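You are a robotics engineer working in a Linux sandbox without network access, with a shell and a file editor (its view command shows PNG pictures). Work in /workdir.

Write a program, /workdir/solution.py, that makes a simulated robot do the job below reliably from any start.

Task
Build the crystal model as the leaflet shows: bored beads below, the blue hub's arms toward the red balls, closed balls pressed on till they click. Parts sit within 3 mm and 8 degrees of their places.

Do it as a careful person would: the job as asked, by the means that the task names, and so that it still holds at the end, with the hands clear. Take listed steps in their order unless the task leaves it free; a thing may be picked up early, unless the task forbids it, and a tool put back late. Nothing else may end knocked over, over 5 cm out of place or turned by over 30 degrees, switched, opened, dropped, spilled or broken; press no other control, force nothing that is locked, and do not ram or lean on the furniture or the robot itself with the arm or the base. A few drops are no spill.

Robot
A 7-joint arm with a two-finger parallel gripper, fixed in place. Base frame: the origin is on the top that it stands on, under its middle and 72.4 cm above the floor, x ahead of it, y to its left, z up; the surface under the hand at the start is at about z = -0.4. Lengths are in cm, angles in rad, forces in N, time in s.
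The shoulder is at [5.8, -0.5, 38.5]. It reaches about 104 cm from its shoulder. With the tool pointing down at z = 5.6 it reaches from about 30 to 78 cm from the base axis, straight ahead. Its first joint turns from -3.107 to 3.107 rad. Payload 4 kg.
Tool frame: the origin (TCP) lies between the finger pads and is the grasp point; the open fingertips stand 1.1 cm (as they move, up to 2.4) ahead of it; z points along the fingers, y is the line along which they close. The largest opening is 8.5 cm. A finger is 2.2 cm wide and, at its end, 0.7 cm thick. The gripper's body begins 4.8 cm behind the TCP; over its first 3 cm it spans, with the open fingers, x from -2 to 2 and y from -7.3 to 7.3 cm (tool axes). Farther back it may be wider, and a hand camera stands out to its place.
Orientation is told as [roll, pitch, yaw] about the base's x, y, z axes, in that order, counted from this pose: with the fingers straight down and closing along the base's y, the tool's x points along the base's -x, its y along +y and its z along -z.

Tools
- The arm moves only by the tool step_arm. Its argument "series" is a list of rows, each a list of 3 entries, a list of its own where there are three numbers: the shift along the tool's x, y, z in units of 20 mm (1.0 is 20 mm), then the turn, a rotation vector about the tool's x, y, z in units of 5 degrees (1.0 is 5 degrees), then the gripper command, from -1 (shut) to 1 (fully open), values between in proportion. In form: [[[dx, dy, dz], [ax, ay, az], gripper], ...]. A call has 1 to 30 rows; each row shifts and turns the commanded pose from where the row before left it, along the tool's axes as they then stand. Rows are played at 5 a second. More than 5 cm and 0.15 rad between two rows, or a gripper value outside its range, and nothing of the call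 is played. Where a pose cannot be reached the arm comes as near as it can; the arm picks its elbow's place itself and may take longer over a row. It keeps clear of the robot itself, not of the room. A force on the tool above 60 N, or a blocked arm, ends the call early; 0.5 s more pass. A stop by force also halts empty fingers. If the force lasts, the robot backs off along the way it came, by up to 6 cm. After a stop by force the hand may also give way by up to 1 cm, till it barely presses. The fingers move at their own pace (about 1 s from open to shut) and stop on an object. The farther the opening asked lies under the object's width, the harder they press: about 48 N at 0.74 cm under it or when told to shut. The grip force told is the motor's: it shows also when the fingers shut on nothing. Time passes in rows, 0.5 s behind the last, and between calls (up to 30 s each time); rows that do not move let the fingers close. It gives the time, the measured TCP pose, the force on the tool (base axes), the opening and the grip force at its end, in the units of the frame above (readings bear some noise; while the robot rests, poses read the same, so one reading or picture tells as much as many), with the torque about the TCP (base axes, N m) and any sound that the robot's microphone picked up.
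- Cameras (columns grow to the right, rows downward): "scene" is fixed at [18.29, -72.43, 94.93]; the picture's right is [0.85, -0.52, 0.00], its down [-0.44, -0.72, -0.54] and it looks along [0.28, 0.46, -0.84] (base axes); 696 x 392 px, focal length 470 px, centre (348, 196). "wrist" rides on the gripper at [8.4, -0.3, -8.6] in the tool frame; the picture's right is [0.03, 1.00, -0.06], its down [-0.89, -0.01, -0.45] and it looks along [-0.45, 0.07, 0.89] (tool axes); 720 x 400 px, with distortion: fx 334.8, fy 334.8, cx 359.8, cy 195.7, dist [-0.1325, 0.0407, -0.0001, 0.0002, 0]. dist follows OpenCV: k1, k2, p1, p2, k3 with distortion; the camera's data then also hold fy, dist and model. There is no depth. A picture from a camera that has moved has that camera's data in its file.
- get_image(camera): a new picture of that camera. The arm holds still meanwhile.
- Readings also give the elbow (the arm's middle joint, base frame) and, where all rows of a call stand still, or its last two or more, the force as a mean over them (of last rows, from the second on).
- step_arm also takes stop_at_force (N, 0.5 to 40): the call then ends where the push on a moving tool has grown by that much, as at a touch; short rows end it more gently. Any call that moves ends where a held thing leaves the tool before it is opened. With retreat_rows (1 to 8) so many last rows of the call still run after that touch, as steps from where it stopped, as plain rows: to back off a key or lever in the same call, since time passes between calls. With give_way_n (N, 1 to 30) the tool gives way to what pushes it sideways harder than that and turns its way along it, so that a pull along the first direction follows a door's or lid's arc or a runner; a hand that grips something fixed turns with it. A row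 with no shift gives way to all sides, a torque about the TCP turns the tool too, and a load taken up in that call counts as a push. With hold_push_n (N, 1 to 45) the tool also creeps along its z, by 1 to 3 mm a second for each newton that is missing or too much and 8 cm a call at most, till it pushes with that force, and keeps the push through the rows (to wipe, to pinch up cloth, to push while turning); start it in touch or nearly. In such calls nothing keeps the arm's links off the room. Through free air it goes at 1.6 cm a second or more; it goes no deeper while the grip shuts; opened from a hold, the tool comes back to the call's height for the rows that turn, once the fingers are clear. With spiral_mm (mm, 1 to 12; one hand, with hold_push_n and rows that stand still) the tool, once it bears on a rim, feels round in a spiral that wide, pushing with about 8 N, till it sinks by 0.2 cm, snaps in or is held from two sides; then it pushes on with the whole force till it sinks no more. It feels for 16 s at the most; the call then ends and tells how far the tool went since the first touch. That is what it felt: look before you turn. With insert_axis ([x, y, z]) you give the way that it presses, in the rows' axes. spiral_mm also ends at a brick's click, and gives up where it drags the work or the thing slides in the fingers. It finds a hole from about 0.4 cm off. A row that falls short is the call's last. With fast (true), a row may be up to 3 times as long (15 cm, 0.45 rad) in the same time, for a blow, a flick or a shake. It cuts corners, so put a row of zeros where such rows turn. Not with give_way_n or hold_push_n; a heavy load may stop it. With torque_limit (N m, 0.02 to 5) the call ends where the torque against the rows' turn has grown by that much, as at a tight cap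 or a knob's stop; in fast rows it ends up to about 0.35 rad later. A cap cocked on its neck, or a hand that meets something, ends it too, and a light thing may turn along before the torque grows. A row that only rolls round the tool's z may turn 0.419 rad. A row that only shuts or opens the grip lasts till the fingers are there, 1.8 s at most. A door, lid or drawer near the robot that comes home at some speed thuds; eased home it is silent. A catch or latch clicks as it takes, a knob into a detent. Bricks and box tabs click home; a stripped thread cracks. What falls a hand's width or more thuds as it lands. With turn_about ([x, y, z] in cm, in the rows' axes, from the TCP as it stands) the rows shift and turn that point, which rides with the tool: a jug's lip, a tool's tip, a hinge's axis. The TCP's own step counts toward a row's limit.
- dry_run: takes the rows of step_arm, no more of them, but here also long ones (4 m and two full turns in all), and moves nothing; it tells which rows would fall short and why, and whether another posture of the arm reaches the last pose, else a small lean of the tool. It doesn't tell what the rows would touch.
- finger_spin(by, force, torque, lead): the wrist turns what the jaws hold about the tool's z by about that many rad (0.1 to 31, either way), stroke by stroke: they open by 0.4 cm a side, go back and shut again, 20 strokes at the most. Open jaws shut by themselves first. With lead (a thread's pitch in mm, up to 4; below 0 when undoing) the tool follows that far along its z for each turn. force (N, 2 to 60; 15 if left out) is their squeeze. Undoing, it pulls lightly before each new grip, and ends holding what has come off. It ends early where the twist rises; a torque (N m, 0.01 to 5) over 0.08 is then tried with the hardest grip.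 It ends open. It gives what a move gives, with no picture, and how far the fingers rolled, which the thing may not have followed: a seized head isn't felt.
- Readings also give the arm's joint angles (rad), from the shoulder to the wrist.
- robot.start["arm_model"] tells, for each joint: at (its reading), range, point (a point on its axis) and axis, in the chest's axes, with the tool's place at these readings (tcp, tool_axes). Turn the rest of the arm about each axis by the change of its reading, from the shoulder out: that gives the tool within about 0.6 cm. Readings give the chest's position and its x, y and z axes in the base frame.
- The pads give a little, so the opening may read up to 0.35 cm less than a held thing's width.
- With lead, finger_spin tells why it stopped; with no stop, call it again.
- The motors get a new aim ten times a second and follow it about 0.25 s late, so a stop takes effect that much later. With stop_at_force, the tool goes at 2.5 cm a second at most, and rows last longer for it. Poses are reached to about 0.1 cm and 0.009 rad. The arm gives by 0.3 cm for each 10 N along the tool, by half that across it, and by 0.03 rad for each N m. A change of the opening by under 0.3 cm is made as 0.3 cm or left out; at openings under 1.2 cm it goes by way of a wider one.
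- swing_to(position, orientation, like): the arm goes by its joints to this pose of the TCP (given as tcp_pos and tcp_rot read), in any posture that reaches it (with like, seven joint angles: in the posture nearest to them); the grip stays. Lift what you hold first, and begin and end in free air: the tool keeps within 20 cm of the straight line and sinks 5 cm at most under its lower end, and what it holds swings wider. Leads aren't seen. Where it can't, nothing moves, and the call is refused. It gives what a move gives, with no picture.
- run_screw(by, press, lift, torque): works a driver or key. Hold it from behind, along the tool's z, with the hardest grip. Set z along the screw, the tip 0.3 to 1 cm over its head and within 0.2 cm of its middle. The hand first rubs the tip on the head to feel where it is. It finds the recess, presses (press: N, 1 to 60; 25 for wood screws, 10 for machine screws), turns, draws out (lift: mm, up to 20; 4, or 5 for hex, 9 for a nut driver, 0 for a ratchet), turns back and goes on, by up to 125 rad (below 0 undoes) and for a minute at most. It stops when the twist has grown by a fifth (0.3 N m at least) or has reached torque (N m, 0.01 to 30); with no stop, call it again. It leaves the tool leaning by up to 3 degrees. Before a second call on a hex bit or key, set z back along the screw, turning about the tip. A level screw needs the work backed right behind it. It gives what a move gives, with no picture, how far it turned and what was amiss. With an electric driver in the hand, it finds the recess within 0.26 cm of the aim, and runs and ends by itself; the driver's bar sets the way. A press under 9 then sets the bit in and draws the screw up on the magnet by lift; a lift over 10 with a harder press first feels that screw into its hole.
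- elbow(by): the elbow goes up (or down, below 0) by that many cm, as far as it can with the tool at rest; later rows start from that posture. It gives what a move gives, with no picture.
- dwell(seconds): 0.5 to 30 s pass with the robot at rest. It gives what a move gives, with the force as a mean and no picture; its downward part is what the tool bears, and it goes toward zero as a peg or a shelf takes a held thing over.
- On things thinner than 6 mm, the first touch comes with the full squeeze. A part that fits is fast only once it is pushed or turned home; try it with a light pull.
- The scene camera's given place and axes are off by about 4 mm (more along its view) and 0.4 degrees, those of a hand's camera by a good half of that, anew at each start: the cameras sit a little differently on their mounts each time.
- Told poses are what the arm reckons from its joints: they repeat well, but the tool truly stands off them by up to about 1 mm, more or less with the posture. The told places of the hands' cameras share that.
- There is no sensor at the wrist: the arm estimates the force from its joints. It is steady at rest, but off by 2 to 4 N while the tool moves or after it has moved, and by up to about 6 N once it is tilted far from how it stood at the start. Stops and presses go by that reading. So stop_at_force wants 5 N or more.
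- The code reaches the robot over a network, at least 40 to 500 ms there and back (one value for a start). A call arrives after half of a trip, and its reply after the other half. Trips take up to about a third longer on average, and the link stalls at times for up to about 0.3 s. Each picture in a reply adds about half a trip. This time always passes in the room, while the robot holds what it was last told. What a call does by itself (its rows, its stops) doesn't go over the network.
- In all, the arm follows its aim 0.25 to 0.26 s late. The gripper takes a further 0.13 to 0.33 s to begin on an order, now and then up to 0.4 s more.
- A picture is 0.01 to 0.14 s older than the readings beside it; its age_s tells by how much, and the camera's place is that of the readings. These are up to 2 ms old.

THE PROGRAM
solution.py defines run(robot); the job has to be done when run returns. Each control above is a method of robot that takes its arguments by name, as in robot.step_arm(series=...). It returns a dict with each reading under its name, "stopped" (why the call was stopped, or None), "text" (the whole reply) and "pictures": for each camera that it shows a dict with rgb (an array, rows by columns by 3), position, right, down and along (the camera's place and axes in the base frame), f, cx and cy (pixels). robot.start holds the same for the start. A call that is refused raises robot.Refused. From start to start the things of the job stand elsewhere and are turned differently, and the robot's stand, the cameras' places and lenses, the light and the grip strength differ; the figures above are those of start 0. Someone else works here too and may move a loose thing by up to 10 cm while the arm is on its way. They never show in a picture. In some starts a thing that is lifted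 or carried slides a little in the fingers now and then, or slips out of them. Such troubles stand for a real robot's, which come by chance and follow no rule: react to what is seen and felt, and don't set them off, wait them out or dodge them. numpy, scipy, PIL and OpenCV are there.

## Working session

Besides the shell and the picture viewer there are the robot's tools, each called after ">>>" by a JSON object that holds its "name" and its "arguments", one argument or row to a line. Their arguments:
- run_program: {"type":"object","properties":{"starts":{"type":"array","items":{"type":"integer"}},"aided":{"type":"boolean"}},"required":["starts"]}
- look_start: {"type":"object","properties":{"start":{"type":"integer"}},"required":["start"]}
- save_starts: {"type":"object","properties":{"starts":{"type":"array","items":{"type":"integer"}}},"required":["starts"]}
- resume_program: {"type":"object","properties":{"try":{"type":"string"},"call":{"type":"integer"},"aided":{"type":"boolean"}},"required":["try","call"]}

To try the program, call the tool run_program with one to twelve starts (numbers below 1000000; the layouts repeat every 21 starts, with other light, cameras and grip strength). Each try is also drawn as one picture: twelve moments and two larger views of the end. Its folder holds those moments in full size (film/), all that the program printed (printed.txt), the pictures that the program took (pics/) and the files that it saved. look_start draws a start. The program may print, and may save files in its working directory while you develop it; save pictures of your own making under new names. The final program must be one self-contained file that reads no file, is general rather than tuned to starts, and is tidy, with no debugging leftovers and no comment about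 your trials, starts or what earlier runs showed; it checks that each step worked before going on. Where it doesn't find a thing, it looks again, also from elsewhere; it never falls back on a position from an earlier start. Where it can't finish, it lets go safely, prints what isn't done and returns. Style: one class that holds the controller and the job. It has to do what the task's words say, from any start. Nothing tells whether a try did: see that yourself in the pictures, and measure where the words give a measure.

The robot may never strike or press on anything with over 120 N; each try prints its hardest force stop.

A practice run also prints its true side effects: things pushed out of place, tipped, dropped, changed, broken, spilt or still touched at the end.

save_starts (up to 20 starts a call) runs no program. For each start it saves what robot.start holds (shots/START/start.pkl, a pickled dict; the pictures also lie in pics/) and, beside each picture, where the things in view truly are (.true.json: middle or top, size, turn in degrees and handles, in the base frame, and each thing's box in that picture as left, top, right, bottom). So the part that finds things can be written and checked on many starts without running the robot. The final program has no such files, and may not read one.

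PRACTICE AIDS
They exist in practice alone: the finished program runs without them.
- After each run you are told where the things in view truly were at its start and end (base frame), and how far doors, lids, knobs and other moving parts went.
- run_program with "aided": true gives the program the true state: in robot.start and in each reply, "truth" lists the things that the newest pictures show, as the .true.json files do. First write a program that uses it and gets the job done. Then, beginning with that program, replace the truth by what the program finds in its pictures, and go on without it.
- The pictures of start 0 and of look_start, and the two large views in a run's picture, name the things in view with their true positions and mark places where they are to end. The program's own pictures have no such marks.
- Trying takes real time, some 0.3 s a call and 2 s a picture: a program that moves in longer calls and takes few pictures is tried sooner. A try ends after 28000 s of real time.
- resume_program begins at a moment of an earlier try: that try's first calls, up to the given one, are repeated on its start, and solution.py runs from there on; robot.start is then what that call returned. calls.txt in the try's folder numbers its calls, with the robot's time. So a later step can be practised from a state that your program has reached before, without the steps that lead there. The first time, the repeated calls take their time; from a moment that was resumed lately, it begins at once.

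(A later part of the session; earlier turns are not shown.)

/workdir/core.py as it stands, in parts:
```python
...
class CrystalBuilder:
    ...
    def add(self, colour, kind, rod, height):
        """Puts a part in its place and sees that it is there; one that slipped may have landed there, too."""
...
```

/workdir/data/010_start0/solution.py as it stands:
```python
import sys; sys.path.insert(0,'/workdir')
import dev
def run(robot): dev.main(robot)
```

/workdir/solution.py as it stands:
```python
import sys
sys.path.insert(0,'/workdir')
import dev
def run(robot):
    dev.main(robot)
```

```bash
cd /workdir && sed -n 880,1310p core.py
```

```text
    return [(along, max(spots @ along) + 18), (-along, max(18 - min(spots @ along), 12)), (back, 22)]


def roomiest(costs, gaps_of, least):
    """Yields the candidates that have the least gap, cheapest first; crowding counts as cost."""
    order = np.argsort(costs)[:np.isfinite(costs).sum()]
    for first in range(0, len(order), 160):
        batch = order[first:first + 160]
        gaps = gaps_of(batch)
        crowding = 0.02 * np.exp(-2 * np.maximum(gaps, 0)).sum(axis=1) - np.minimum(gaps.min(axis=1), 1)
        for k in np.argsort(costs[batch] + crowding):
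            if gaps[k].min() > least:
                yield batch[k]


# ---------------------------------------------------------------- the job

class CrystalBuilder:
    """The controller and the job. A step that fails raises RuntimeError and is tried anew."""

    def __init__(self, robot):
        self.robot, self.reading = robot, robot.start
        self.aim, self.arrival, self.gap, self.clicked = self.pose(), None, FULL_GAP, False
        pictures, (position, frame) = robot.start["pictures"], self.aim
        self.gains = {name: [white_gains(picture)] for name, picture in pictures.items()}
        self.camera = (pictures["wrist"]["position"] - position) @ frame
        self.sight = np.asarray(pictures["wrist"]["along"]) @ frame
        self.mount, self.view, self.setbacks = np.zeros(7), None, 0
        self.table, self.base, self.leaflet, self.boards, self.walls = 0.0, None, None, [], []
        self.parts, self.built, self.spots, self.used_spots = [], [], None, []
        self.held, self.picked_with = None, TOOL_DOWN

    # ------------------------------------------------------------ moving

    def pose(self):
        frame = Rotation.from_euler("xyz", self.reading["tcp_rot"]).as_matrix() @ TOOL_DOWN
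        return np.array(self.reading["tcp_pos"], float), frame

    def rows(self, poses):
        rows, (here, facing) = [], self.aim
        for position, frame in poses:
            shift, twist = (position - here) @ facing, np.degrees(turn_vector(facing.T @ frame))
            rows.append([(shift / 2).tolist(), (twist / 5).tolist(), 2 * self.gap / FULL_GAP - 1])
            here, facing = position, frame
        return rows

    def follow(self, path, **options):
        """Plays a path and tells whether it ran to its end. The aim tracks the commanded pose."""
        poses = list(zip(*path))
        for first in range(0, len(poses), 30):
            chunk = poses[first:first + 30]
            self.reading, self.view = self.robot.step_arm(series=self.rows(chunk), **options), None
            (goal, facing), (position, frame) = chunk[-1], self.pose()
            twist, stopped = turn_vector(frame @ facing.T), bool(self.reading["stopped"])
            if stopped:
                way = unit(goal - self.aim[0])
                goal = goal + way * ((position - goal) @ way)
            trust = 1.0 if norm(position - goal) > 0.8 or norm(twist) > 0.05 else 0.25
            self.aim = goal + trust * (position - goal), turn(trust * twist) @ facing
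            self.clicked |= any(sound in str(self.reading.get("heard")) for sound in ("snap", "click"))
            self.check_load()
            if stopped:
                return False
        return True

    def move(self, position, frame=None, stride=2.5, **options):
        goal = position, self.aim[1] if frame is None else frame
        return self.follow(straight_path(self.aim, goal, stride), **options)

    def grip(self, gap):
        self.gap = float(min(gap, FULL_GAP))
        self.move(*self.aim)

    def rise(self, height=HIGH + 6):
        """Straight up to this height, or out of the model."""
        self.move(self.aim[0] * LEVEL + max(self.aim[0][2], self.table + height) * UP)

    def raise_elbow(self):
        """The elbow drifts sideways as the hand turns; this puts it back on top, where the plans have it."""
        drift = SHOULDER + wrist_and_elbow(*self.aim)[1] - self.reading["elbow"]
        if norm(drift) > 6.5:
            self.reading = self.robot.elbow(by=float(np.clip(drift[2] + 2, 2, 30)))

    def route(self, goal):
        """Paths that lead to the goal clear of everything, no higher than they must be; or None."""
        for height in (0, 10, 15, 20, 24, 28, 32, 36, 42):
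            start, end = ((p + max(self.table + height - p[2], 0) * UP, f) for p, f in (self.aim, goal))
            sweep = sweeping_path(start, end, 1.5)
            easy = reachable(*sweep, slack=0.25)
            least = 2.2 if height < LEAFLET_LENGTH else np.minimum(2.2, self.gaps(*start) - 1)
            if not easy[np.argmax(easy):].all() or np.any(self.gaps(*sweep) < least):
                continue
            if all(self.gaps(*straight_path(low, high, 1.0)).min() > min(self.gaps(*low).min() - 0.3, 0.3)
                   for low, high in ((self.aim, start), (goal, end))):
                rise, sink = ([straight_path(a, b, 3.0)] if norm(a[0] - b[0]) > 0 else []
                              for a, b in ((self.aim, start), (end, goal)))
                return rise + [sweeping_path(start, end, ROW_SHIFT)] + sink
        return None

    def travel(self, goal, onward=()):
        """Goes to the goal if there is a way, and if the arm can go on from there through more poses."""
        paths = self.route(goal)
        if paths is None:
            return False
        self.raise_elbow()
        poses = [pose for path in paths for pose in list(zip(*path))[::-len(path[0]) // 8][::-1]]
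        if self.robot.dry_run(series=self.rows(poses + list(onward))).get("would fall short"):
            return False
        self.arrival = None
        for positions, frames in paths:
            for leg in np.array_split(np.arange(len(positions)), len(positions) // 10 + 1):
                if not self.follow((positions[leg], frames[leg])):
                    raise RuntimeError("the arm was stopped on its way")
                self.raise_elbow()
        self.arrival = goal
        return True

    def carry_low(self, goal):
        """Goes toward the goal at a small height while the way is free: a part that slips there bounces less."""
        height = max(self.aim[0][2], self.table + 10) * UP
        positions, frames = sweeping_path(*((p * LEVEL + height, f) for p, f in (self.aim, goal)), 1.5)
        free = reachable(positions, frames, slack=0.2) & (self.gaps(positions, frames).min(axis=1) > 2.4)
        last = np.argmin(free) - 1
        if last > 3:
            self.travel((positions[last], frames[last]))

    def unwind(self):
        """Rises over the leaflet's height and turns the last joint back from the end of its range."""
        self.rise(LEAFLET_LENGTH + 3)
        wound = self.reading["joint angles"][6]
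        self.move(self.aim[0], turn((np.clip(wound, -1.5, 1.5) - wound) * UP) @ self.aim[1])

    # ------------------------------------------------------------ the room

    def place_of(self, rod, height):
        return placed(self.base, [(*rod, height)])[0]

    def blocks(self, without=None):
        """Everything the hand has to keep clear of."""
        blocks, arm = list(ROBOT_STAND), self.arm_spheres(*self.aim)
        for way, distance in self.walls:
            distance = max(distance, max(arm[:, :3] @ way + arm[:, 3]) + 3)
            blocks.append(upright_block(way * (distance + 50), 200, half=(50, 200), yaw=bearing(way)))
        if self.base is None:
            return blocks + [upright_block(-50 * UP, 49 + LEAFLET_LENGTH * np.sin(LEAFLET_SLOPE), half=(200, 200))]
        for board in self.boards:
            blocks.append(upright_block(board[:3], BOARD_TOP, np.add(BOARD_HALF, 0.25), yaw=board[3]))
            blocks += [upright_block(foot, 3.1, rounding=0.4) for foot in placed(board, [(*p, 0) for p in PEGS])]
        if self.leaflet:
            foot, half_width = self.leaflet
            frame = turn(foot[3] * UP) @ turn([LEAFLET_SLOPE, 0, 0])
            half = np.array([half_width, LEAFLET_LENGTH / 2, 9.0])
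            blocks.append((foot[:3] + frame @ (half * [0, 1, -1]), frame, half, 0.8))
        # Where a ball has rolled up against something, that thing can't reach any farther.
        balls = np.reshape([(*p.centre, RADIUS[p.colour]) for p in self.parts if len(p.sightings) > 1], (-1, 4))
        blocks = [(*block[:3], block[3] + gaps_to([block], balls, limit=0.0).min(initial=0)) for block in blocks]
        blocks.append(upright_block((self.table - 50) * UP, 50, half=(200, 200)))
        blocks.append(upright_block(self.base[:3], PLATE_TOP, (PLATE_HALF + 0.1,) * 2, yaw=self.base[3]))
        for rod, tip in TIP.items():
            blocks.append(upright_block(self.place_of(rod, 0), tip - 0.2, rounding=ROD_RADIUS))
        for colour, rod, height in self.built:
            blocks += ball_blocks(part_spheres(colour, self.place_of(rod, height), turn(self.base[3] * UP)))
        for part in self.parts:
            if part is not without:
                blocks += ball_blocks(part_spheres(part.colour, part.centre, part.frame))
        return blocks

    def arm_spheres(self, positions, frames, gap=None):
        """Hand and forearm at these poses: the hand as it is now, or empty and opened to a gap."""
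        spheres = hand_spheres(self.reading["finger_gap"] if gap is None else gap, self.camera)
        if self.held and gap is None:
            spheres = np.vstack([spheres, part_spheres(self.held.colour, self.held.centre, self.held.frame)])
        wrist, elbow = wrist_and_elbow(positions, frames)
        forearm = np.linspace(np.insert(SHOULDER + wrist, 3, 5.5, -1), np.insert(SHOULDER + elbow, 3, 8.5, -1), 7)
        return np.concatenate([carried(spheres, positions, frames), np.moveaxis(forearm, 0, -2)], axis=-2)

    def gaps(self, positions, frames, gap=None, without=None):
        return gaps_to(self.blocks(without), self.arm_spheres(positions, frames, gap))

    def in_line_of_sight(self, eyes, target, without=None, thinnest=1.1):
        way = eyes - target
        steps = np.minimum(np.arange(3.0, 45.0, 1.0)[:, None], norm(way, axis=-1)[..., None, None])
        spheres = np.insert(target + steps * unit(way)[..., None, :], 3, 0.0, axis=-1)
        solid = [block for block in self.blocks(without) if block[3] + block[2].min() > thinnest / 2]
        return gaps_to(solid, spheres, limit=1.0).min(axis=-1) > 0.5

    # ------------------------------------------------------------ looking

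    def picture(self, camera="wrist"):
        picture = self.robot.get_image(camera=camera)["pictures"][camera]
        if self.spots is None:
            self.gains[camera].append(white_gains(picture))
        view = make_view(picture, np.median(self.gains[camera], axis=0))
        if camera == "wrist":
            correct_mount(view, self.mount)
            hide(view, carried(hand_spheres(self.reading["finger_gap"], self.camera), *self.pose()))
        return view

    def look(self):
        self.view = self.picture()
        if self.base is not None:
            self.notice(self.view)
        return self.view

    def look_at(self, target, side, slant, distance):
        """Takes a picture from about this side (a bearing) and slant from above; None if there is no way."""
        side, frames = side + 0.4 * np.sin(2 * self.setbacks), np.tile(VIEW_FRAMES, (3, 1, 1))
        distances = distance * np.repeat([1.0, 1.25, 1.6], len(VIEW_FRAMES))
        eyes = target - distances[:, None] * (frames @ self.sight)
        positions = eyes - frames @ self.camera
        costs = (angle(eyes - target, np.cos(slant) * UP + np.sin(slant) * heading(side))
                 + 0.2 * angle(frames[..., 2], -UP) + 0.6 * distances / distance
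                 + 0.04 * np.abs(spin_of(positions, frames) - spin_of(*self.aim)))
        costs[~reachable(positions, frames)] = np.inf
        if self.gap < FULL_GAP and not self.held and self.gaps(*self.aim, FULL_GAP).min() > 1:
            self.grip(FULL_GAP)
        choices = (k for k in roomiest(costs, lambda k: self.gaps(positions[k], frames[k]), 2.6)
                   if self.base is None or self.in_line_of_sight(eyes[k], target))
        if any(self.travel((positions[k], frames[k])) for k in islice(choices, 0, 24, 3)):
            return self.look()
        return None

    def loose_sightings(self, view, rim):
        """Balls in the picture whose sizes fit their lying on the table or a board."""
        sightings = [seen for colour in RADIUS for seen in find_spheres(view, colour)]
        return [seen for seen in sightings if seen.rim > (0.3 if seen.colour == "blue" else rim)
                and abs(seen.centre[2] - self.table - 3) < 2.2 + 0.06 * seen.distance]

    def notice(self, view):
        """Brings the list of loose parts up to date with a picture."""
        sightings = self.loose_sightings(view, 0.4)
        threaded = [(colour, rod, height) for colour, _, rod, height in PLACES if height == LOW] + self.built
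        seated = [(colour, self.place_of(rod, height)) for colour, rod, height in threaded]
        unmatched = list(seated)
        for part in list(self.parts):
            near = [s for s in sightings if s.colour == part.colour and miss(s, part.centre) < 1.2]
            if near:
                seen = min(near, key=lambda s: miss(s, part.centre))
                sightings = [s for s in sightings if s is not seen]
                add_sighting(part, seen)
                if any(norm(part.centre - place) < 1.2 for _, place in seated):
                    self.forget(part)
            elif self.has_gone(view, part):
                self.forget(part)
            else:
                unmatched.append((part.colour, part.centre))
        for seen in (s for s in sightings if self.wanted(s.colour)):
            known = any(colour == seen.colour and norm(np.cross(centre - seen.centre, seen.ray)) < 1.2
                        for colour, centre in unmatched)
            if not known and seen.distance < 60 and self.in_line_of_sight(view.position, seen.centre):
                self.parts.append(new_part(seen.colour, seen.centre, rolled=self.spots is not None))
                add_sighting(self.parts[-1], seen)
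        for first, second in combinations(self.parts, 2):
            if first.colour == second.colour and norm(first.centre - second.centre) < 2.0:
                self.forget(min(first, second, key=lambda part: (part.seen_from is view.position, len(part.sightings))))

    def wanted(self, colour):
        return sum(place[0] == colour for place in PLACES[len(self.built):])

    def forget(self, part):
        self.parts = [other for other in self.parts if other is not part]

    def has_gone(self, view, part):
        disc = part.centre + 0.7 * circle(unit(part.centre - view.position), 8)
        return (norm(part.centre - view.position) < 60 and in_sight(view, disc).all()
                and sample(view.masks[part.colour], project(view, disc)).mean() < 0.2
                and self.in_line_of_sight(view.position, part.centre, part, thinnest=0.0))

    def scene_spots(self):
        """Rough places of the balls that the fixed camera shows."""
        view = self.picture("scene")
        return [at_height(view, seen.ray, self.table + 2) for seen in self.loose_sightings(view, 0.55)]

    def sweep(self, spots, turned):
        """Pictures of the whole strip that these spots lie in, each from another side."""
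        middle, along = strip_of(spots)
        reach = (spots - middle) @ along
        stations = np.linspace(reach.min() + 2, reach.max() - 2, 7)
        for station, side, slant in zip(stations, (3.1, 4.4, 5.5, 1.2, 2.4, 4.2, 3.1), (0.5, 0.7, 0.2) * 3):
            view = self.look_at(middle + station * along, bearing(along) + side + turned, slant, 42)
            if view:
                yield view

    def survey(self):
        """Calibrates the hand camera and finds the table, the base, the boards, the leaflet and the parts."""
        self.unwind()
        views = []
        for turned in (0.0, 1.0, -1.0):
            spots = np.array(self.scene_spots())
            if len(spots) < 5:
                spots = 50 * heading(np.array([-1.0, 0.0, 1.0]) + 0.5 * turned)
            else:
                self.walls = walls_round(spots)
            views += self.sweep(spots, turned)
            balls = self.calibrate_camera(views)
            if not balls:
                continue
            base, self.leaflet = find_base(views, self.table), find_leaflet(views, self.table)
            self.boards = find_boards(views, self.table, spots_among(balls, self.table))
            if base is not None and (turned < 0 or self.leaflet and len(self.boards) == 2):
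                break
        else:
            raise RuntimeError("the base was not found")
        self.base = base
        self.list_parts(views)
        # Only close views from all round tell a shift of the camera from a turn.
        ball = max(balls, key=lambda b: min(norm(b - base[:3]), 25) - abs(norm(b - SHOULDER * LEVEL) - 48))
        views += filter(None, [self.look_at(ball, bearing(ball) + side, 0.55, 19) for side in AROUND])
        self.calibrate_camera(views)
        for pose in self.boards + [self.base]:
            pose[2] = self.table
        places = self.list_parts(views)
        self.spots, self.walls = spots_among([*places, SHOULDER], self.table), walls_round(places, self.boards)

    def list_parts(self, views):
        """Begins the list of loose parts anew; gives the places of those that several views show."""
        self.parts = []
        for view in views:
            self.notice(view)
        return np.array([part.centre for part in self.parts if len(part.sightings) > 1])

    def calibrate_camera(self, views):
        """Makes the views agree on the balls, finds the table under them and gives their places."""
        groups = self.agreed_balls(views)
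        if len(groups) < 5:
            return []
        self.mount = calibrate(groups)
        for view in views:
            correct_mount(view, self.mount)
        groups = self.agreed_balls(views)
        self.table = table_height(groups)
        return [centre_of(group) for group in groups]

    def agreed_balls(self, views):
        sightings = [s for view in views for s in self.loose_sightings(view, 0.65) if s.colour != "blue"]
        return [group for group in group_sightings(sightings) if len(group) > 1]

    def search(self, colour):
        """Looks for parts that are not on the list: where the fixed camera shows one, then everywhere."""
        def count():
            return sum(part.colour == colour for part in self.parts)

        known = count()
        for spot in self.scene_spots():
            if all(norm(spot - part.centre) > 3.5 for part in self.parts):
                self.look_at(spot, bearing(-spot), 0.3, 30)
        for turned in (0.0, 1.5):
            if count() <= known:
                any(count() > known for _ in self.sweep(self.spots, turned))
        return count() > known

    def inspect(self, part, for_hole=False):
        """Looks at a part from several sides, till it is well placed and, from low down, shows a hole."""
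        side = bearing(part.centre - SHOULDER)
        around = [(turned, 1.25 if for_hole else 0.6) for turned in np.roll(AROUND, -1)]
        for turned, slant in [(0.0, 0.5)] * for_hole + around:
            self.look_at(part.centre, side + turned, slant, 21)
            if not any(other is part for other in self.parts):
                raise RuntimeError("a part is not where it was")
            if well_seen(part) and (part.hole is not None or not for_hole):
                break
        part.examined |= for_hole
        if not well_seen(part):
            self.forget(part)
            raise RuntimeError("a part does not show well enough")

    def track_base(self, view):
        """Fits the base anew, since it slides easily, and tells whether it is about where it was."""
        pose, share = fit_base([view], self.base, self.built)
        if share < max(0.5 - 0.04 * self.setbacks, 0.3) or norm(pose[:3] - self.base[:3]) > 1:
            return False
        self.base = np.r_[pose[:2], 0.7 * self.base[2] + 0.3 * pose[2], pose[3]]
        return True

    def find_base_again(self):
        old, self.base = self.base, None
        try:
            views = [self.look_at(old[:3], bearing(old) + side, 0.4, 44) for side in (-1.5, 0.0, 1.5)]
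        finally:
            self.base = old
        pose = find_base([view for view in views if view], self.table) if any(views) else None
        if pose is not None:
            self.base = np.r_[pose[:3], old[3] + wrap(pose[3] - old[3], np.pi / 2)]

    def check_base(self, view):
        if not self.track_base(view):
            self.find_base_again()
            raise RuntimeError("the base has moved")

    # ------------------------------------------------------------ handling parts

    def check_load(self):
        if self.held and self.reading["finger_gap"] < grip_width(self.held.colour) - 0.7:
            opening, self.held = grip_width(self.held.colour) + RELEASE, None
            self.grip(opening)
            raise RuntimeError("a part slipped out of the fingers")

    def measure_load(self, view):
        """Sees where the held part sits in the fingers now."""
        (position, frame), held = self.pose(), self.held
        expected = position + frame @ held.centre
        seen = sphere_near(view, held.colour, expected)
        if seen is None:
            seen = min(find_spheres(view, held.colour), key=lambda s: norm(s.centre - expected), default=None)
        if seen is None or norm(seen.centre - expected) > 3:
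            return
        if held.colour != "blue":
            held.centre = (seen.centre - position) @ frame
            return
        # The hub slides along its sleeve, which shows only from the side.
        sleeve, shift = np.cross([frame @ held.frame[:, 2], seen.centre - expected], seen.ray)
        if norm(sleeve) > 0.35 and abs(shift @ sleeve) > 0.4 * sleeve @ sleeve:
            held.centre = held.centre + held.frame[:, 2] * (shift @ sleeve) / (sleeve @ sleeve)

    def grasps(self, part, frames, then=np.eye(3)):
        """Yields grasps (position, frame), best first, that stay clear of the table when turned afterwards."""
        target, width, off_flats = part.centre, grip_width(part.colour), np.zeros(len(frames))
        if part.colour == "blue":
            frames = frames[np.abs(frames[:, 2, 1]) < 0.01]
            off_flats = np.abs(wrap(bearing(frames[..., 1]) - SLEEVE_FLAT, np.pi / 4))
            frames, target = part.frame @ frames, target + SLEEVE_GRIP * part.frame[:, 2]
        lifts, setbacks = np.repeat(GRIP_SHIFTS, len(frames), axis=0).T
        frames, off_flats = np.tile(frames, (len(GRIP_SHIFTS), 1, 1)), np.tile(off_flats, len(GRIP_SHIFTS))
        positions = target + lifts[:, None] * UP - (GRIP_DEPTH + setbacks[:, None]) * frames[..., 2]
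        costs = (angle(frames[..., 2], -UP) ** 2 + angle(frames[..., 2] @ then.T, -UP) ** 2 + off_flats
                 + 2 * (lifts + setbacks) + 1.5 * np.abs(frames[:, 2, 1]) + 0.03 * np.abs(spin_of(positions, frames)))
        costs += sum(2 * (angle(frames[..., 0], frame[:, 0]) < 0.9) for frame in part.balked)
        hand = hand_spheres(width, self.camera)
        lowest = np.min((then @ frames)[:, 2] @ hand[:, :3].T - hand[:, 3], axis=1)
        lowest += (positions - part.centre) @ then[2] + resting_height(part.colour)
        costs[~reachable(positions, frames) | (lowest < 0.03)] = np.inf
```

```bash
cd /workdir && sed -n 1310,1720p core.py
```

```text
        costs[~reachable(positions, frames) | (lowest < 0.03)] = np.inf

        def room(k):
            return np.hstack([self.gaps(positions[k], frames[k], width + OPENING),
                              self.gaps(positions[k], frames[k], width, part)[:, :len(hand)]])

        for k in roomiest(costs, room, 0.2):
            _, low, back = approach(positions[k], frames[k])
            way, others = straight_path(low, back, 1.0), self.blocks(part)
            load = part_spheres(part.colour, (part.centre - positions[k]) @ frames[k], frames[k].T @ part.frame)
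            at_rest = gaps_to(others, carried(load, positions[k], frames[k])).min()
            if (self.gaps(*way, width + OPENING).min() > 0.25 and reachable(*back, slack=0.1)
                    and gaps_to(others, carried(load, *way)).min() > min(at_rest, 0) - 0.1):
                yield positions[k], frames[k]

    def pick(self, part, grasps):
        """Takes the part with the first grasp that the arm can get to; tells whether there was one."""
        width, planned, blank = grip_width(part.colour), part.centre, part.hole is None
        for position, frame in islice(grasps, 8):
            poses = approach(position, frame)
            if self.travel(poses[2], poses[1::-1]):
                break
        else:
            return False
        view = self.look()
        if part.seen_from is not view.position or norm(part.centre - planned) > 0.35:
            part.balked.append(frame)
            raise RuntimeError("a part is not where it was")
        if blank and part.hole is not None:
            raise RuntimeError("a part does not lie as it seemed to")
        (position, _), (low, _), (back, _) = approach(position + part.centre - planned, frame)
        self.grip(width + OPENING)
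        if not (self.move(low, stop_at_force=9) and self.move(position, stop_at_force=9)):
            if norm(self.pose()[0] - position) > 0.3:
                part.balked.append(frame)
                self.move(back)
                raise RuntimeError("the fingers met something")
        self.grip(0.0)
        if abs(self.reading["finger_gap"] - width) > 0.5:
            self.grip(width + OPENING)
            self.move(back)
            raise RuntimeError("the fingers missed the part")
        self.forget(part)
        self.held, self.picked_with = in_hand(part, *self.pose()), frame
        self.move(low)
        self.move(back)
        return True

    def set_downs(self, held, frame, part=None):
        """Yields tool poses, turned only about the vertical, that set a held part where it is easy to take again."""
        def room(spots, height):
            return gaps_to(self.blocks(part), np.insert(spots + height * UP, 3, 0.0, axis=1), limit=height) / height

        def hand_room(k):
            return np.hstack([self.gaps(positions[k] + 0.6 * UP, frames[k], gap, part),
                              self.gaps(next_positions[k], next_frames[k], gap, part)])

        gap = grip_width(held.colour) + OPENING
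        hand = carried(hand_spheres(gap, self.camera), -frame @ held.centre, frame)
        height = max(resting_height(held.colour), *(hand[:, 3] - hand[:, 2]))
        spots = self.spots[room(self.spots, height + 1.5) > 0.99]
        frames = np.tile(turn(np.radians(np.arange(0, 360, 20))[:, None] * UP) @ frame, (len(spots), 1, 1))
        spots = np.repeat(spots, 18, axis=0)
        middles = spots + height * UP
        positions = middles - frames @ held.centre
        tops = frames @ held.frame[:, 2] * LEVEL
        next_frames = turn(0.6 * np.cross(UP, tops)) @ turn(bearing(tops)[:, None] * UP) @ TOOL_DOWN
        next_positions = middles + UP - GRIP_DEPTH * next_frames[..., 2]
        costs = (np.abs(norm((spots - SHOULDER) * LEVEL, axis=1) - 48) / 22) ** 4
        costs += 0.03 * np.abs(spin_of(positions, frames))
        costs[~reachable(positions, frames, slack=-0.1) | (costs > 1)] = np.inf
        costs += 2 * ~reachable(next_positions, next_frames, slack=-0.1)
        costs += 0.3 * sum(norm(middles - used, axis=1) < 6 for used in self.used_spots)
        costs += norm(spots - self.aim[0], axis=1) / 150 - room(spots, 16.0) - 2 * room(spots, 5.0)
        # A ball that gets away rolls on as the fingers point, and that should not be over the table's open side.
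        costs -= (spots + 15 * frames[..., 2]) @ self.walls[-1][0] / 40
        for k in roomiest(costs, hand_room, 0.5):
            _, low, back = approach(positions[k], frames[k])
            if self.gaps(*straight_path(low, back, 1.0), gap, part).min() > 1:
                yield positions[k], frames[k]

    def put_down(self, frame):
        """Sets the held part on a free spot, with the tool leaning as this frame does."""
        held = self.held
        for position, frame in islice(self.set_downs(held, frame), 12):
            poses = approach(position, frame)
            if self.travel(poses[2], poses[1::-1]):
                break
        else:
            raise RuntimeError("there is no room to set the part down")
        planned = held.centre
        self.measure_load(self.look())
        (position, _), (low, _), (back, _) = approach(position + frame @ (planned - held.centre), frame)
        self.move(low, stop_at_force=9)
        self.move(position - 0.3 * UP, stride=0.15, stop_at_force=5)
        position, frame = self.pose()
        self.held = None
        self.parts.append(moved_part(held, position + frame @ held.centre, frame @ held.frame))
        self.used_spots.append(self.parts[-1].centre)
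        self.grip(grip_width(held.colour) + OPENING)
        self.move(low)
        self.move(back)
        self.look()

    def restage(self, part):
        """Moves a part to a free spot within easy reach, turned toward upright; tells whether it could."""
        if next(self.grasps(part, ALL_GRASPS), None) is None:
            return False
        needed = shortest_turn(part.frame[:, 2], UP)
        tilts = [0.0] + [tilt for tilt in STEADY_TILTS if tilt < norm(needed) - 0.3 and part.colour != "blue"]
        for tilt in dict.fromkeys(tilts + [norm(needed)]):
            then = turn(needed - tilt * unit(needed))
            grasps = (grasp for grasp in islice(self.grasps(part, ALL_GRASPS, then), 30)
                      if any(self.set_downs(in_hand(part, *grasp), then @ grasp[1], part)))
            if self.pick(part, grasps):
                self.held.rolled |= bool(norm(needed) > 0)
                self.put_down(then @ self.pose()[1])
                return True
        return False

    def make_room(self, part):
        """Moves away a neighbour of a part that no grasp reaches."""
        self.inspect(part)
        for other in sorted(self.parts, key=lambda p: norm(p.centre - part.centre))[1:4]:
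            if norm(other.centre - part.centre) < 16:
                self.inspect(other)
                other.frame = self.stance(other, "hub" if other.colour == "blue" else "bead")
                if self.restage(other):
                    return

    def next_part(self, colour, kind):
        """The loose part that is most likely to be of this kind."""
        def cost(part):
            if kind == "bead":
                unfit = 8 + 90 * part.examined if part.hole is None else 4 * (angle(part.hole, UP) > 0.25)
            else:
                unfit = 4 * (part.hole is not None)
            return (unfit + 5 * part.doubts + part.failures + (len(part.sightings) < 2)
                    + norm(part.centre - self.base[:3]) / 100)

        parts = [part for part in self.parts if part.colour == colour]
        if min(map(cost, parts), default=99) > (4 if len(parts) < self.wanted(colour) else 90):
            self.search(colour)
        part = min((part for part in self.parts if part.colour == colour), key=cost, default=None)
        if part is None or cost(part) > 90:
            for part in self.parts:
                part.examined = False
            raise RuntimeError(f"no {colour} {kind} was found")
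        return part

    def stance(self, part, kind):
        """The part's frame; its z has to point up for the part to go on a rod."""
        if kind == "hub":
            frame = fit_hub(part.views, part.centre)
            return fit_hub(part.views, part.centre, upright=True) if frame[2, 2] > 0.95 else frame
        if part.hole is not None:
            if kind == "bead":
                bore = part.hole * np.copysign(1, part.hole[2])
                return turn(shortest_turn(UP, bore) * (angle(bore, UP) > 0.25))
            part.doubts = 0
            return turn(shortest_turn(UP, -part.hole))
        if part.frame[2, 2] < 0.93:
            return part.frame
        if part.doubts:
            # It didn't go on and shows no hole, so the hole is askew underneath: roll it over to see.
            return turn(1.75 * heading(bearing(part.centre - SHOULDER) + 2.4 * part.failures))
        return np.eye(3)

    def fetch(self, colour, kind, frames):
        """Ends with an upright part of this kind in the fingers, held with one of these tool frames."""
        part = None
        for _ in range(20):
            part = part or self.next_part(colour, kind)
            if not well_seen(part):
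                self.inspect(part)
            unsure = kind == "bead" or kind == "ball" and (part.doubts or part.rolled)
            if unsure and part.hole is None and not part.examined:
                self.inspect(part, for_hole=True)
            if kind == "bead" and part.hole is None:
                part = None
                continue
            part.failures += 1
            part.frame = self.stance(part, kind)
            if part.frame[2, 2] > 0.999 and self.pick(part, self.grasps(part, frames)):
                return
            if not self.restage(part):
                self.make_room(part)
                raise RuntimeError(f"no grasp reaches a {colour} {kind}")
            part = None
        raise RuntimeError(f"no {colour} {kind} could be stood upright")

    # ------------------------------------------------------------ building

    def perches(self, place, frames, offset, openings):
        """Yields tool poses, roomiest first, with a point of the tool high over a place and then at it."""
        positions = place - frames @ offset
        top = (self.base[2] + HIGH + 3 + (resting_height(self.held.colour) if self.held else 2) - place[2]) * UP
        costs = 0.03 * np.abs(spin_of(positions, frames) - spin_of(*self.aim)) + 8 * angle(frames[..., 2], -UP)
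        costs[~(reachable(positions, frames) & reachable(positions + top, frames))] = np.inf

        def room(k):
            return np.min([self.gaps(positions[k] + z * UP, frames[k], gap)
                           for z, gap in product((0, 0.5, 2, 4, 6), openings)], axis=0)

        for k in roomiest(costs, room, 0.15):
            yield (positions[k] + top, frames[k]), (positions[k], frames[k])

    def hover(self, *perch):
        """Brings the hand high over a place between the rods; gives its frame and a picture from there."""
        for high, low in islice(self.perches(*perch), 12):
            if self.held:
                self.carry_low(high)
            if self.travel(high, [low]):
                view = self.look()
                self.check_base(view)
                return high[1], view
        raise RuntimeError("the hand does not fit over the rod")

    def settle(self, position, frame, offset):
        """Moves till the point at this offset from the TCP stands just where it should."""
        for _ in range(4):
            self.move(position, frame)
            actual, facing = self.pose()
            if norm((actual - position + (facing - frame) @ offset)[:2]) < 0.05:
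                return

    def thread(self, kind, rod, height):
        """Slides the held part down its rod, feeling about for the hole if need be."""
        held, width = self.held, grip_width(self.held.colour)
        if kind == "bead":
            height = TIP[rod] - held.centre[2] - THROAT
        yaws = self.base[3] + np.radians(np.arange(0, 360, 90 if kind == "hub" else 3))
        frame, view = self.hover(self.place_of(rod, height), turn(yaws[:, None] * UP) @ held.frame.T,
                                 held.centre, (width, width + RELEASE))
        self.measure_load(view)
        if kind == "hub":
            position, facing = self.pose()
            frame = turn(-np.clip(self.hub_error(view, position + facing @ held.centre), -0.1, 0.1) * UP) @ frame
        touch, ahead = TIP[rod] + resting_height(held.colour), unit(frame[:, 0] * LEVEL)
        for nudge in np.array([0 * ahead, 0 * ahead, ahead, -ahead, frame[:, 1], -frame[:, 1]]) * 0.2:
            foot = self.place_of(rod, 0) + nudge - frame @ held.centre
            self.settle(foot + (touch + 0.5) * UP, frame, held.centre)
            self.move(foot + (touch - 1.1) * UP, frame, stride=0.2, stop_at_force=6)
            felt, view = self.load_height(), self.picture()
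            self.measure_load(view)
            self.check_base(view)
            if self.clicked or max(felt, self.load_height()) < touch - 0.7:
                foot = foot * LEVEL + (self.base[2] - frame[2] @ held.centre) * UP
                any(self.move(foot + height * UP, frame, stop_at_force=7) for _ in range(1 if kind == "ball" else 3))
                return
            self.move(self.aim[0] + (touch + 1 - self.load_height()) * UP)
            self.measure_load(self.picture())
        held.doubts += 1
        raise RuntimeError(f"a {held.colour} {kind} does not go on its rod")

    def load_height(self):
        position, frame = self.pose()
        return position[2] + frame[2] @ self.held.centre - self.base[2]

    def press(self):
        """Pushes straight down, harder and harder, till the ball clicks or the fingers slide; then eases off."""
        (start, frame), level = self.aim, self.pose()[0][2]
        for _ in range(10):
            force = np.array(self.reading["ft_force"], float)
            if self.clicked or force[2] > 51 or self.pose()[0][2] < level - 0.55:
                break
            goal = self.aim[0] + 0.02 * force * LEVEL - min(0.3, (55 - force[2]) / 35) * UP
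            if not self.move(goal):
                break
            # The arm gives under the load, so its readings don't tell where it aims.
            self.aim = goal, frame
        self.move(start)

    def press_with_fingertips(self, colour, rod, height):
        """Clicks home a ball that sits loosely on its rod."""
        frames = tool_frames(YAWS[::2], LEANS, [0])
        frame, _ = self.hover(self.place_of(rod, height + RADIUS[colour] + 0.8), frames, SHUT_TIPS, (0.0,))
        self.grip(0.0)
        top = self.place_of(rod, height + RADIUS[colour]) - frame @ SHUT_TIPS
        self.settle(top + UP, frame, SHUT_TIPS)
        self.move(top - 0.2 * UP, stride=0.2, stop_at_force=6)
        self.press()
        self.rise()
        if not self.clicked:
            raise RuntimeError(f"a {colour} ball does not click")

    def hub_error(self, view, centre):
        """By how much the hub's arms point past the red balls."""
        return wrap(bearing(fit_hub([view], centre, upright=True)[:, 0]) - self.base[3], np.pi / 2)

    def true_up_hub(self):
        """Turns the hub by its sleeve till its arms point at the side rods."""
        for _ in range(4):
            view = self.view_of_seated("blue", CENTRE, MIDDLE)
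            if view is None:
                raise RuntimeError("the hub does not show in its place")
            error = self.hub_error(view, self.place_of(CENTRE, MIDDLE))
            if abs(error) < np.radians(3.5):
                return
            yaws = self.base[3] + error + SLEEVE_FLAT + np.arange(8) * np.pi / 4
            opening, offset = grip_width("blue") + OPENING, GRIP_DEPTH * UP
            frame, _ = self.hover(self.place_of(CENTRE, MIDDLE + SLEEVE_GRIP), turn(yaws[:, None] * UP) @ TOOL_DOWN,
                                  offset, (opening,))
            position = self.place_of(CENTRE, MIDDLE + SLEEVE_GRIP) - frame @ offset
            self.grip(opening)
            self.settle(position + 4 * UP, frame, offset)
            if self.move(position, stop_at_force=7):
                self.grip(grip_width("blue") - 0.2)
                self.move(position, turn(-error * UP) @ frame)
                self.grip(opening)
            self.rise()

    def view_of_seated(self, colour, rod, height):
        """A picture that shows this part in its place, from here or from another side; or None."""
        view = self.view or self.look()
        for turned in (None, 0.4, -0.4, 2.0, -2.0, 2.75):
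            if turned:
                side = self.base[3] + np.arctan2(rod[1], rod[0]) + turned
                view = self.look_at(self.place_of(rod, height), side, 0.7, 24)
            if view and shows_seated(view, colour, self.place_of(rod, height)):
                return view
            if view and not self.track_base(view):
                self.find_base_again()
        return None

    def put_on(self, colour, kind, rod, height):
        """Fetches one part and leaves it on its rod."""
        lowest = {"bead": TIP[rod] - GRIP_DEPTH - THROAT, "hub": height + SLEEVE_GRIP, "ball": height}[kind]
        leans, opening = LEANS[:3] if rod in SIDES else LEANS, grip_width(colour) + RELEASE
        fitting = [lean for lean in leans if any(self.perches(
            self.place_of(rod, lowest), tool_frames(range(0, 360, 4), [lean], [0]), GRIP_DEPTH * UP, [opening]))]
        self.fetch(colour, kind, tool_frames(YAWS, fitting or leans, [0]))
        self.clicked = False
        self.thread(kind, rod, height)
        if kind == "ball":
            self.press()
        self.held = None
        self.grip(opening)
        self.rise()

    def recover(self):
        """After a failed step: backs out of a tight spot and sets down what is held."""
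        if self.arrival and self.route(self.arrival) is None:
            self.move(*self.arrival, stop_at_force=9)
        if self.held:
            self.put_down(self.picked_with)

    def persist(self, step, *arguments):
        """Tries a step till it works, and passes its trouble on if it keeps failing. Setbacks shift the views."""
        for left in reversed(range(TRIES)):
            try:
                self.recover()
                return step(*arguments)
            except (RuntimeError, self.robot.Refused):
                self.setbacks += 1
                if not left:
                    raise

    def add(self, colour, kind, rod, height):
        """Puts a part in its place and sees that it is there; one that slipped may have landed there, too."""
        try:
            self.put_on(colour, kind, rod, height)
        except RuntimeError:
            if self.held or norm((self.aim[0] - self.place_of(rod, 0)) * LEVEL) > 3:
                raise
        self.built.append((colour, rod, height))
        self.used_spots.clear()
        if not self.persist(self.view_of_seated, colour, rod, height):
            self.built.pop()
            raise RuntimeError(f"a {colour} {kind} did not stay in its place")

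    def faults(self):
        """Looks the finished model over and lists what is amiss."""
        faults = []
        for colour, kind, rod, height in PLACES:
            view = self.view_of_seated(colour, rod, height)
            if view is None:
                faults.append(f"the {colour} {kind} on the rod at {rod} does not show in its place")
            elif kind == "hub" and abs(self.hub_error(view, self.place_of(rod, height))) > np.radians(8):
                faults.append("the hub's arms do not point at the red balls")
        return faults

    def build(self):
        try:
            self.persist(self.survey)
            for colour, kind, rod, height in PLACES:
                if (rod, height) in ((SIDES[0], MIDDLE), (CENTRE, HIGH)):
                    self.persist(self.true_up_hub)
                self.persist(self.add, colour, kind, rod, height)
                if kind == "ball" and not self.clicked:
                    self.persist(self.press_with_fingertips, colour, rod, height)
            self.look_at(self.place_of(CENTRE, MIDDLE), bearing(-self.base[:3]), 0.5, 32)
            faults = self.persist(self.faults)
        except (RuntimeError, self.robot.Refused) as trouble:
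            faults = [str(trouble)] + [f"no {colour} {kind} on the rod at {rod}"
                                       for colour, kind, rod, _ in PLACES[len(self.built):]]
        self.withdraw()
        print("Not done: " + "; ".join(faults) if faults else "The model is built.")

    def withdraw(self):
        """Sets down what is still held and leaves the hand open, high above the table."""
        with suppress(RuntimeError, self.robot.Refused):
            self.persist(self.recover)
            if self.travel((self.aim[0] * LEVEL + max(self.aim[0][2], self.table + 30) * UP, self.aim[1])):
                self.grip(FULL_GAP)


def run(robot):
    CrystalBuilder(robot).build()
```

```bash
cd /workdir && awk 'length>120{print FILENAME": "FNR": "length}' core.py; python -m pyflakes core.py 2>&1 | head; python - <<'E'
import ast,re
src=open('core.py').read()
t=ast.parse(src)
names=set()
for n in ast.walk(t):
    if isinstance(n,(ast.FunctionDef,ast.ClassDef)): names.add(n.name)
for n in t.body:
    if isinstance(n,ast.Assign):
        for x in ast.walk(n.targets[0]):
            if isinstance(x,ast.Name): names.add(x.id)
for n in sorted(names):
    if len(re.findall(r'\b'+n+r'\b',src))<2: print('unused',n)
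E
cat build.sh; tail -c 200 src/c_find.py | cat -A | tail -4; head -3 src/d_arm.py | cat -A; grep -n "open(\|print(" core.py
```

```text
python3.13: No module named pyflakes
unused __init__
unused run
cat /workdir/src/*.py > /workdir/core.py
$
$
def well_seen(part):$
    return any(angle(a.ray, b.ray) > 0.35 for a, b in combinations(part.sightings, 2))$
$
# ---------------------------------------------------------------- the arm and the hand$
$
1707:        print("Not done: " + "; ".join(faults) if faults else "The model is built.")
```

```bash
cd /workdir && sed -i '1s/^/\n/' src/d_arm.py && sh build.sh && cp core.py solution.py && python -c "import ast;ast.parse(open('solution.py').read())" && grep -n -B3 "the arm and the hand" solution.py
```

```text
693-    return any(angle(a.ray, b.ray) > 0.35 for a, b in combinations(part.sightings, 2))
694-
695-
696:# ---------------------------------------------------------------- the arm and the hand
```

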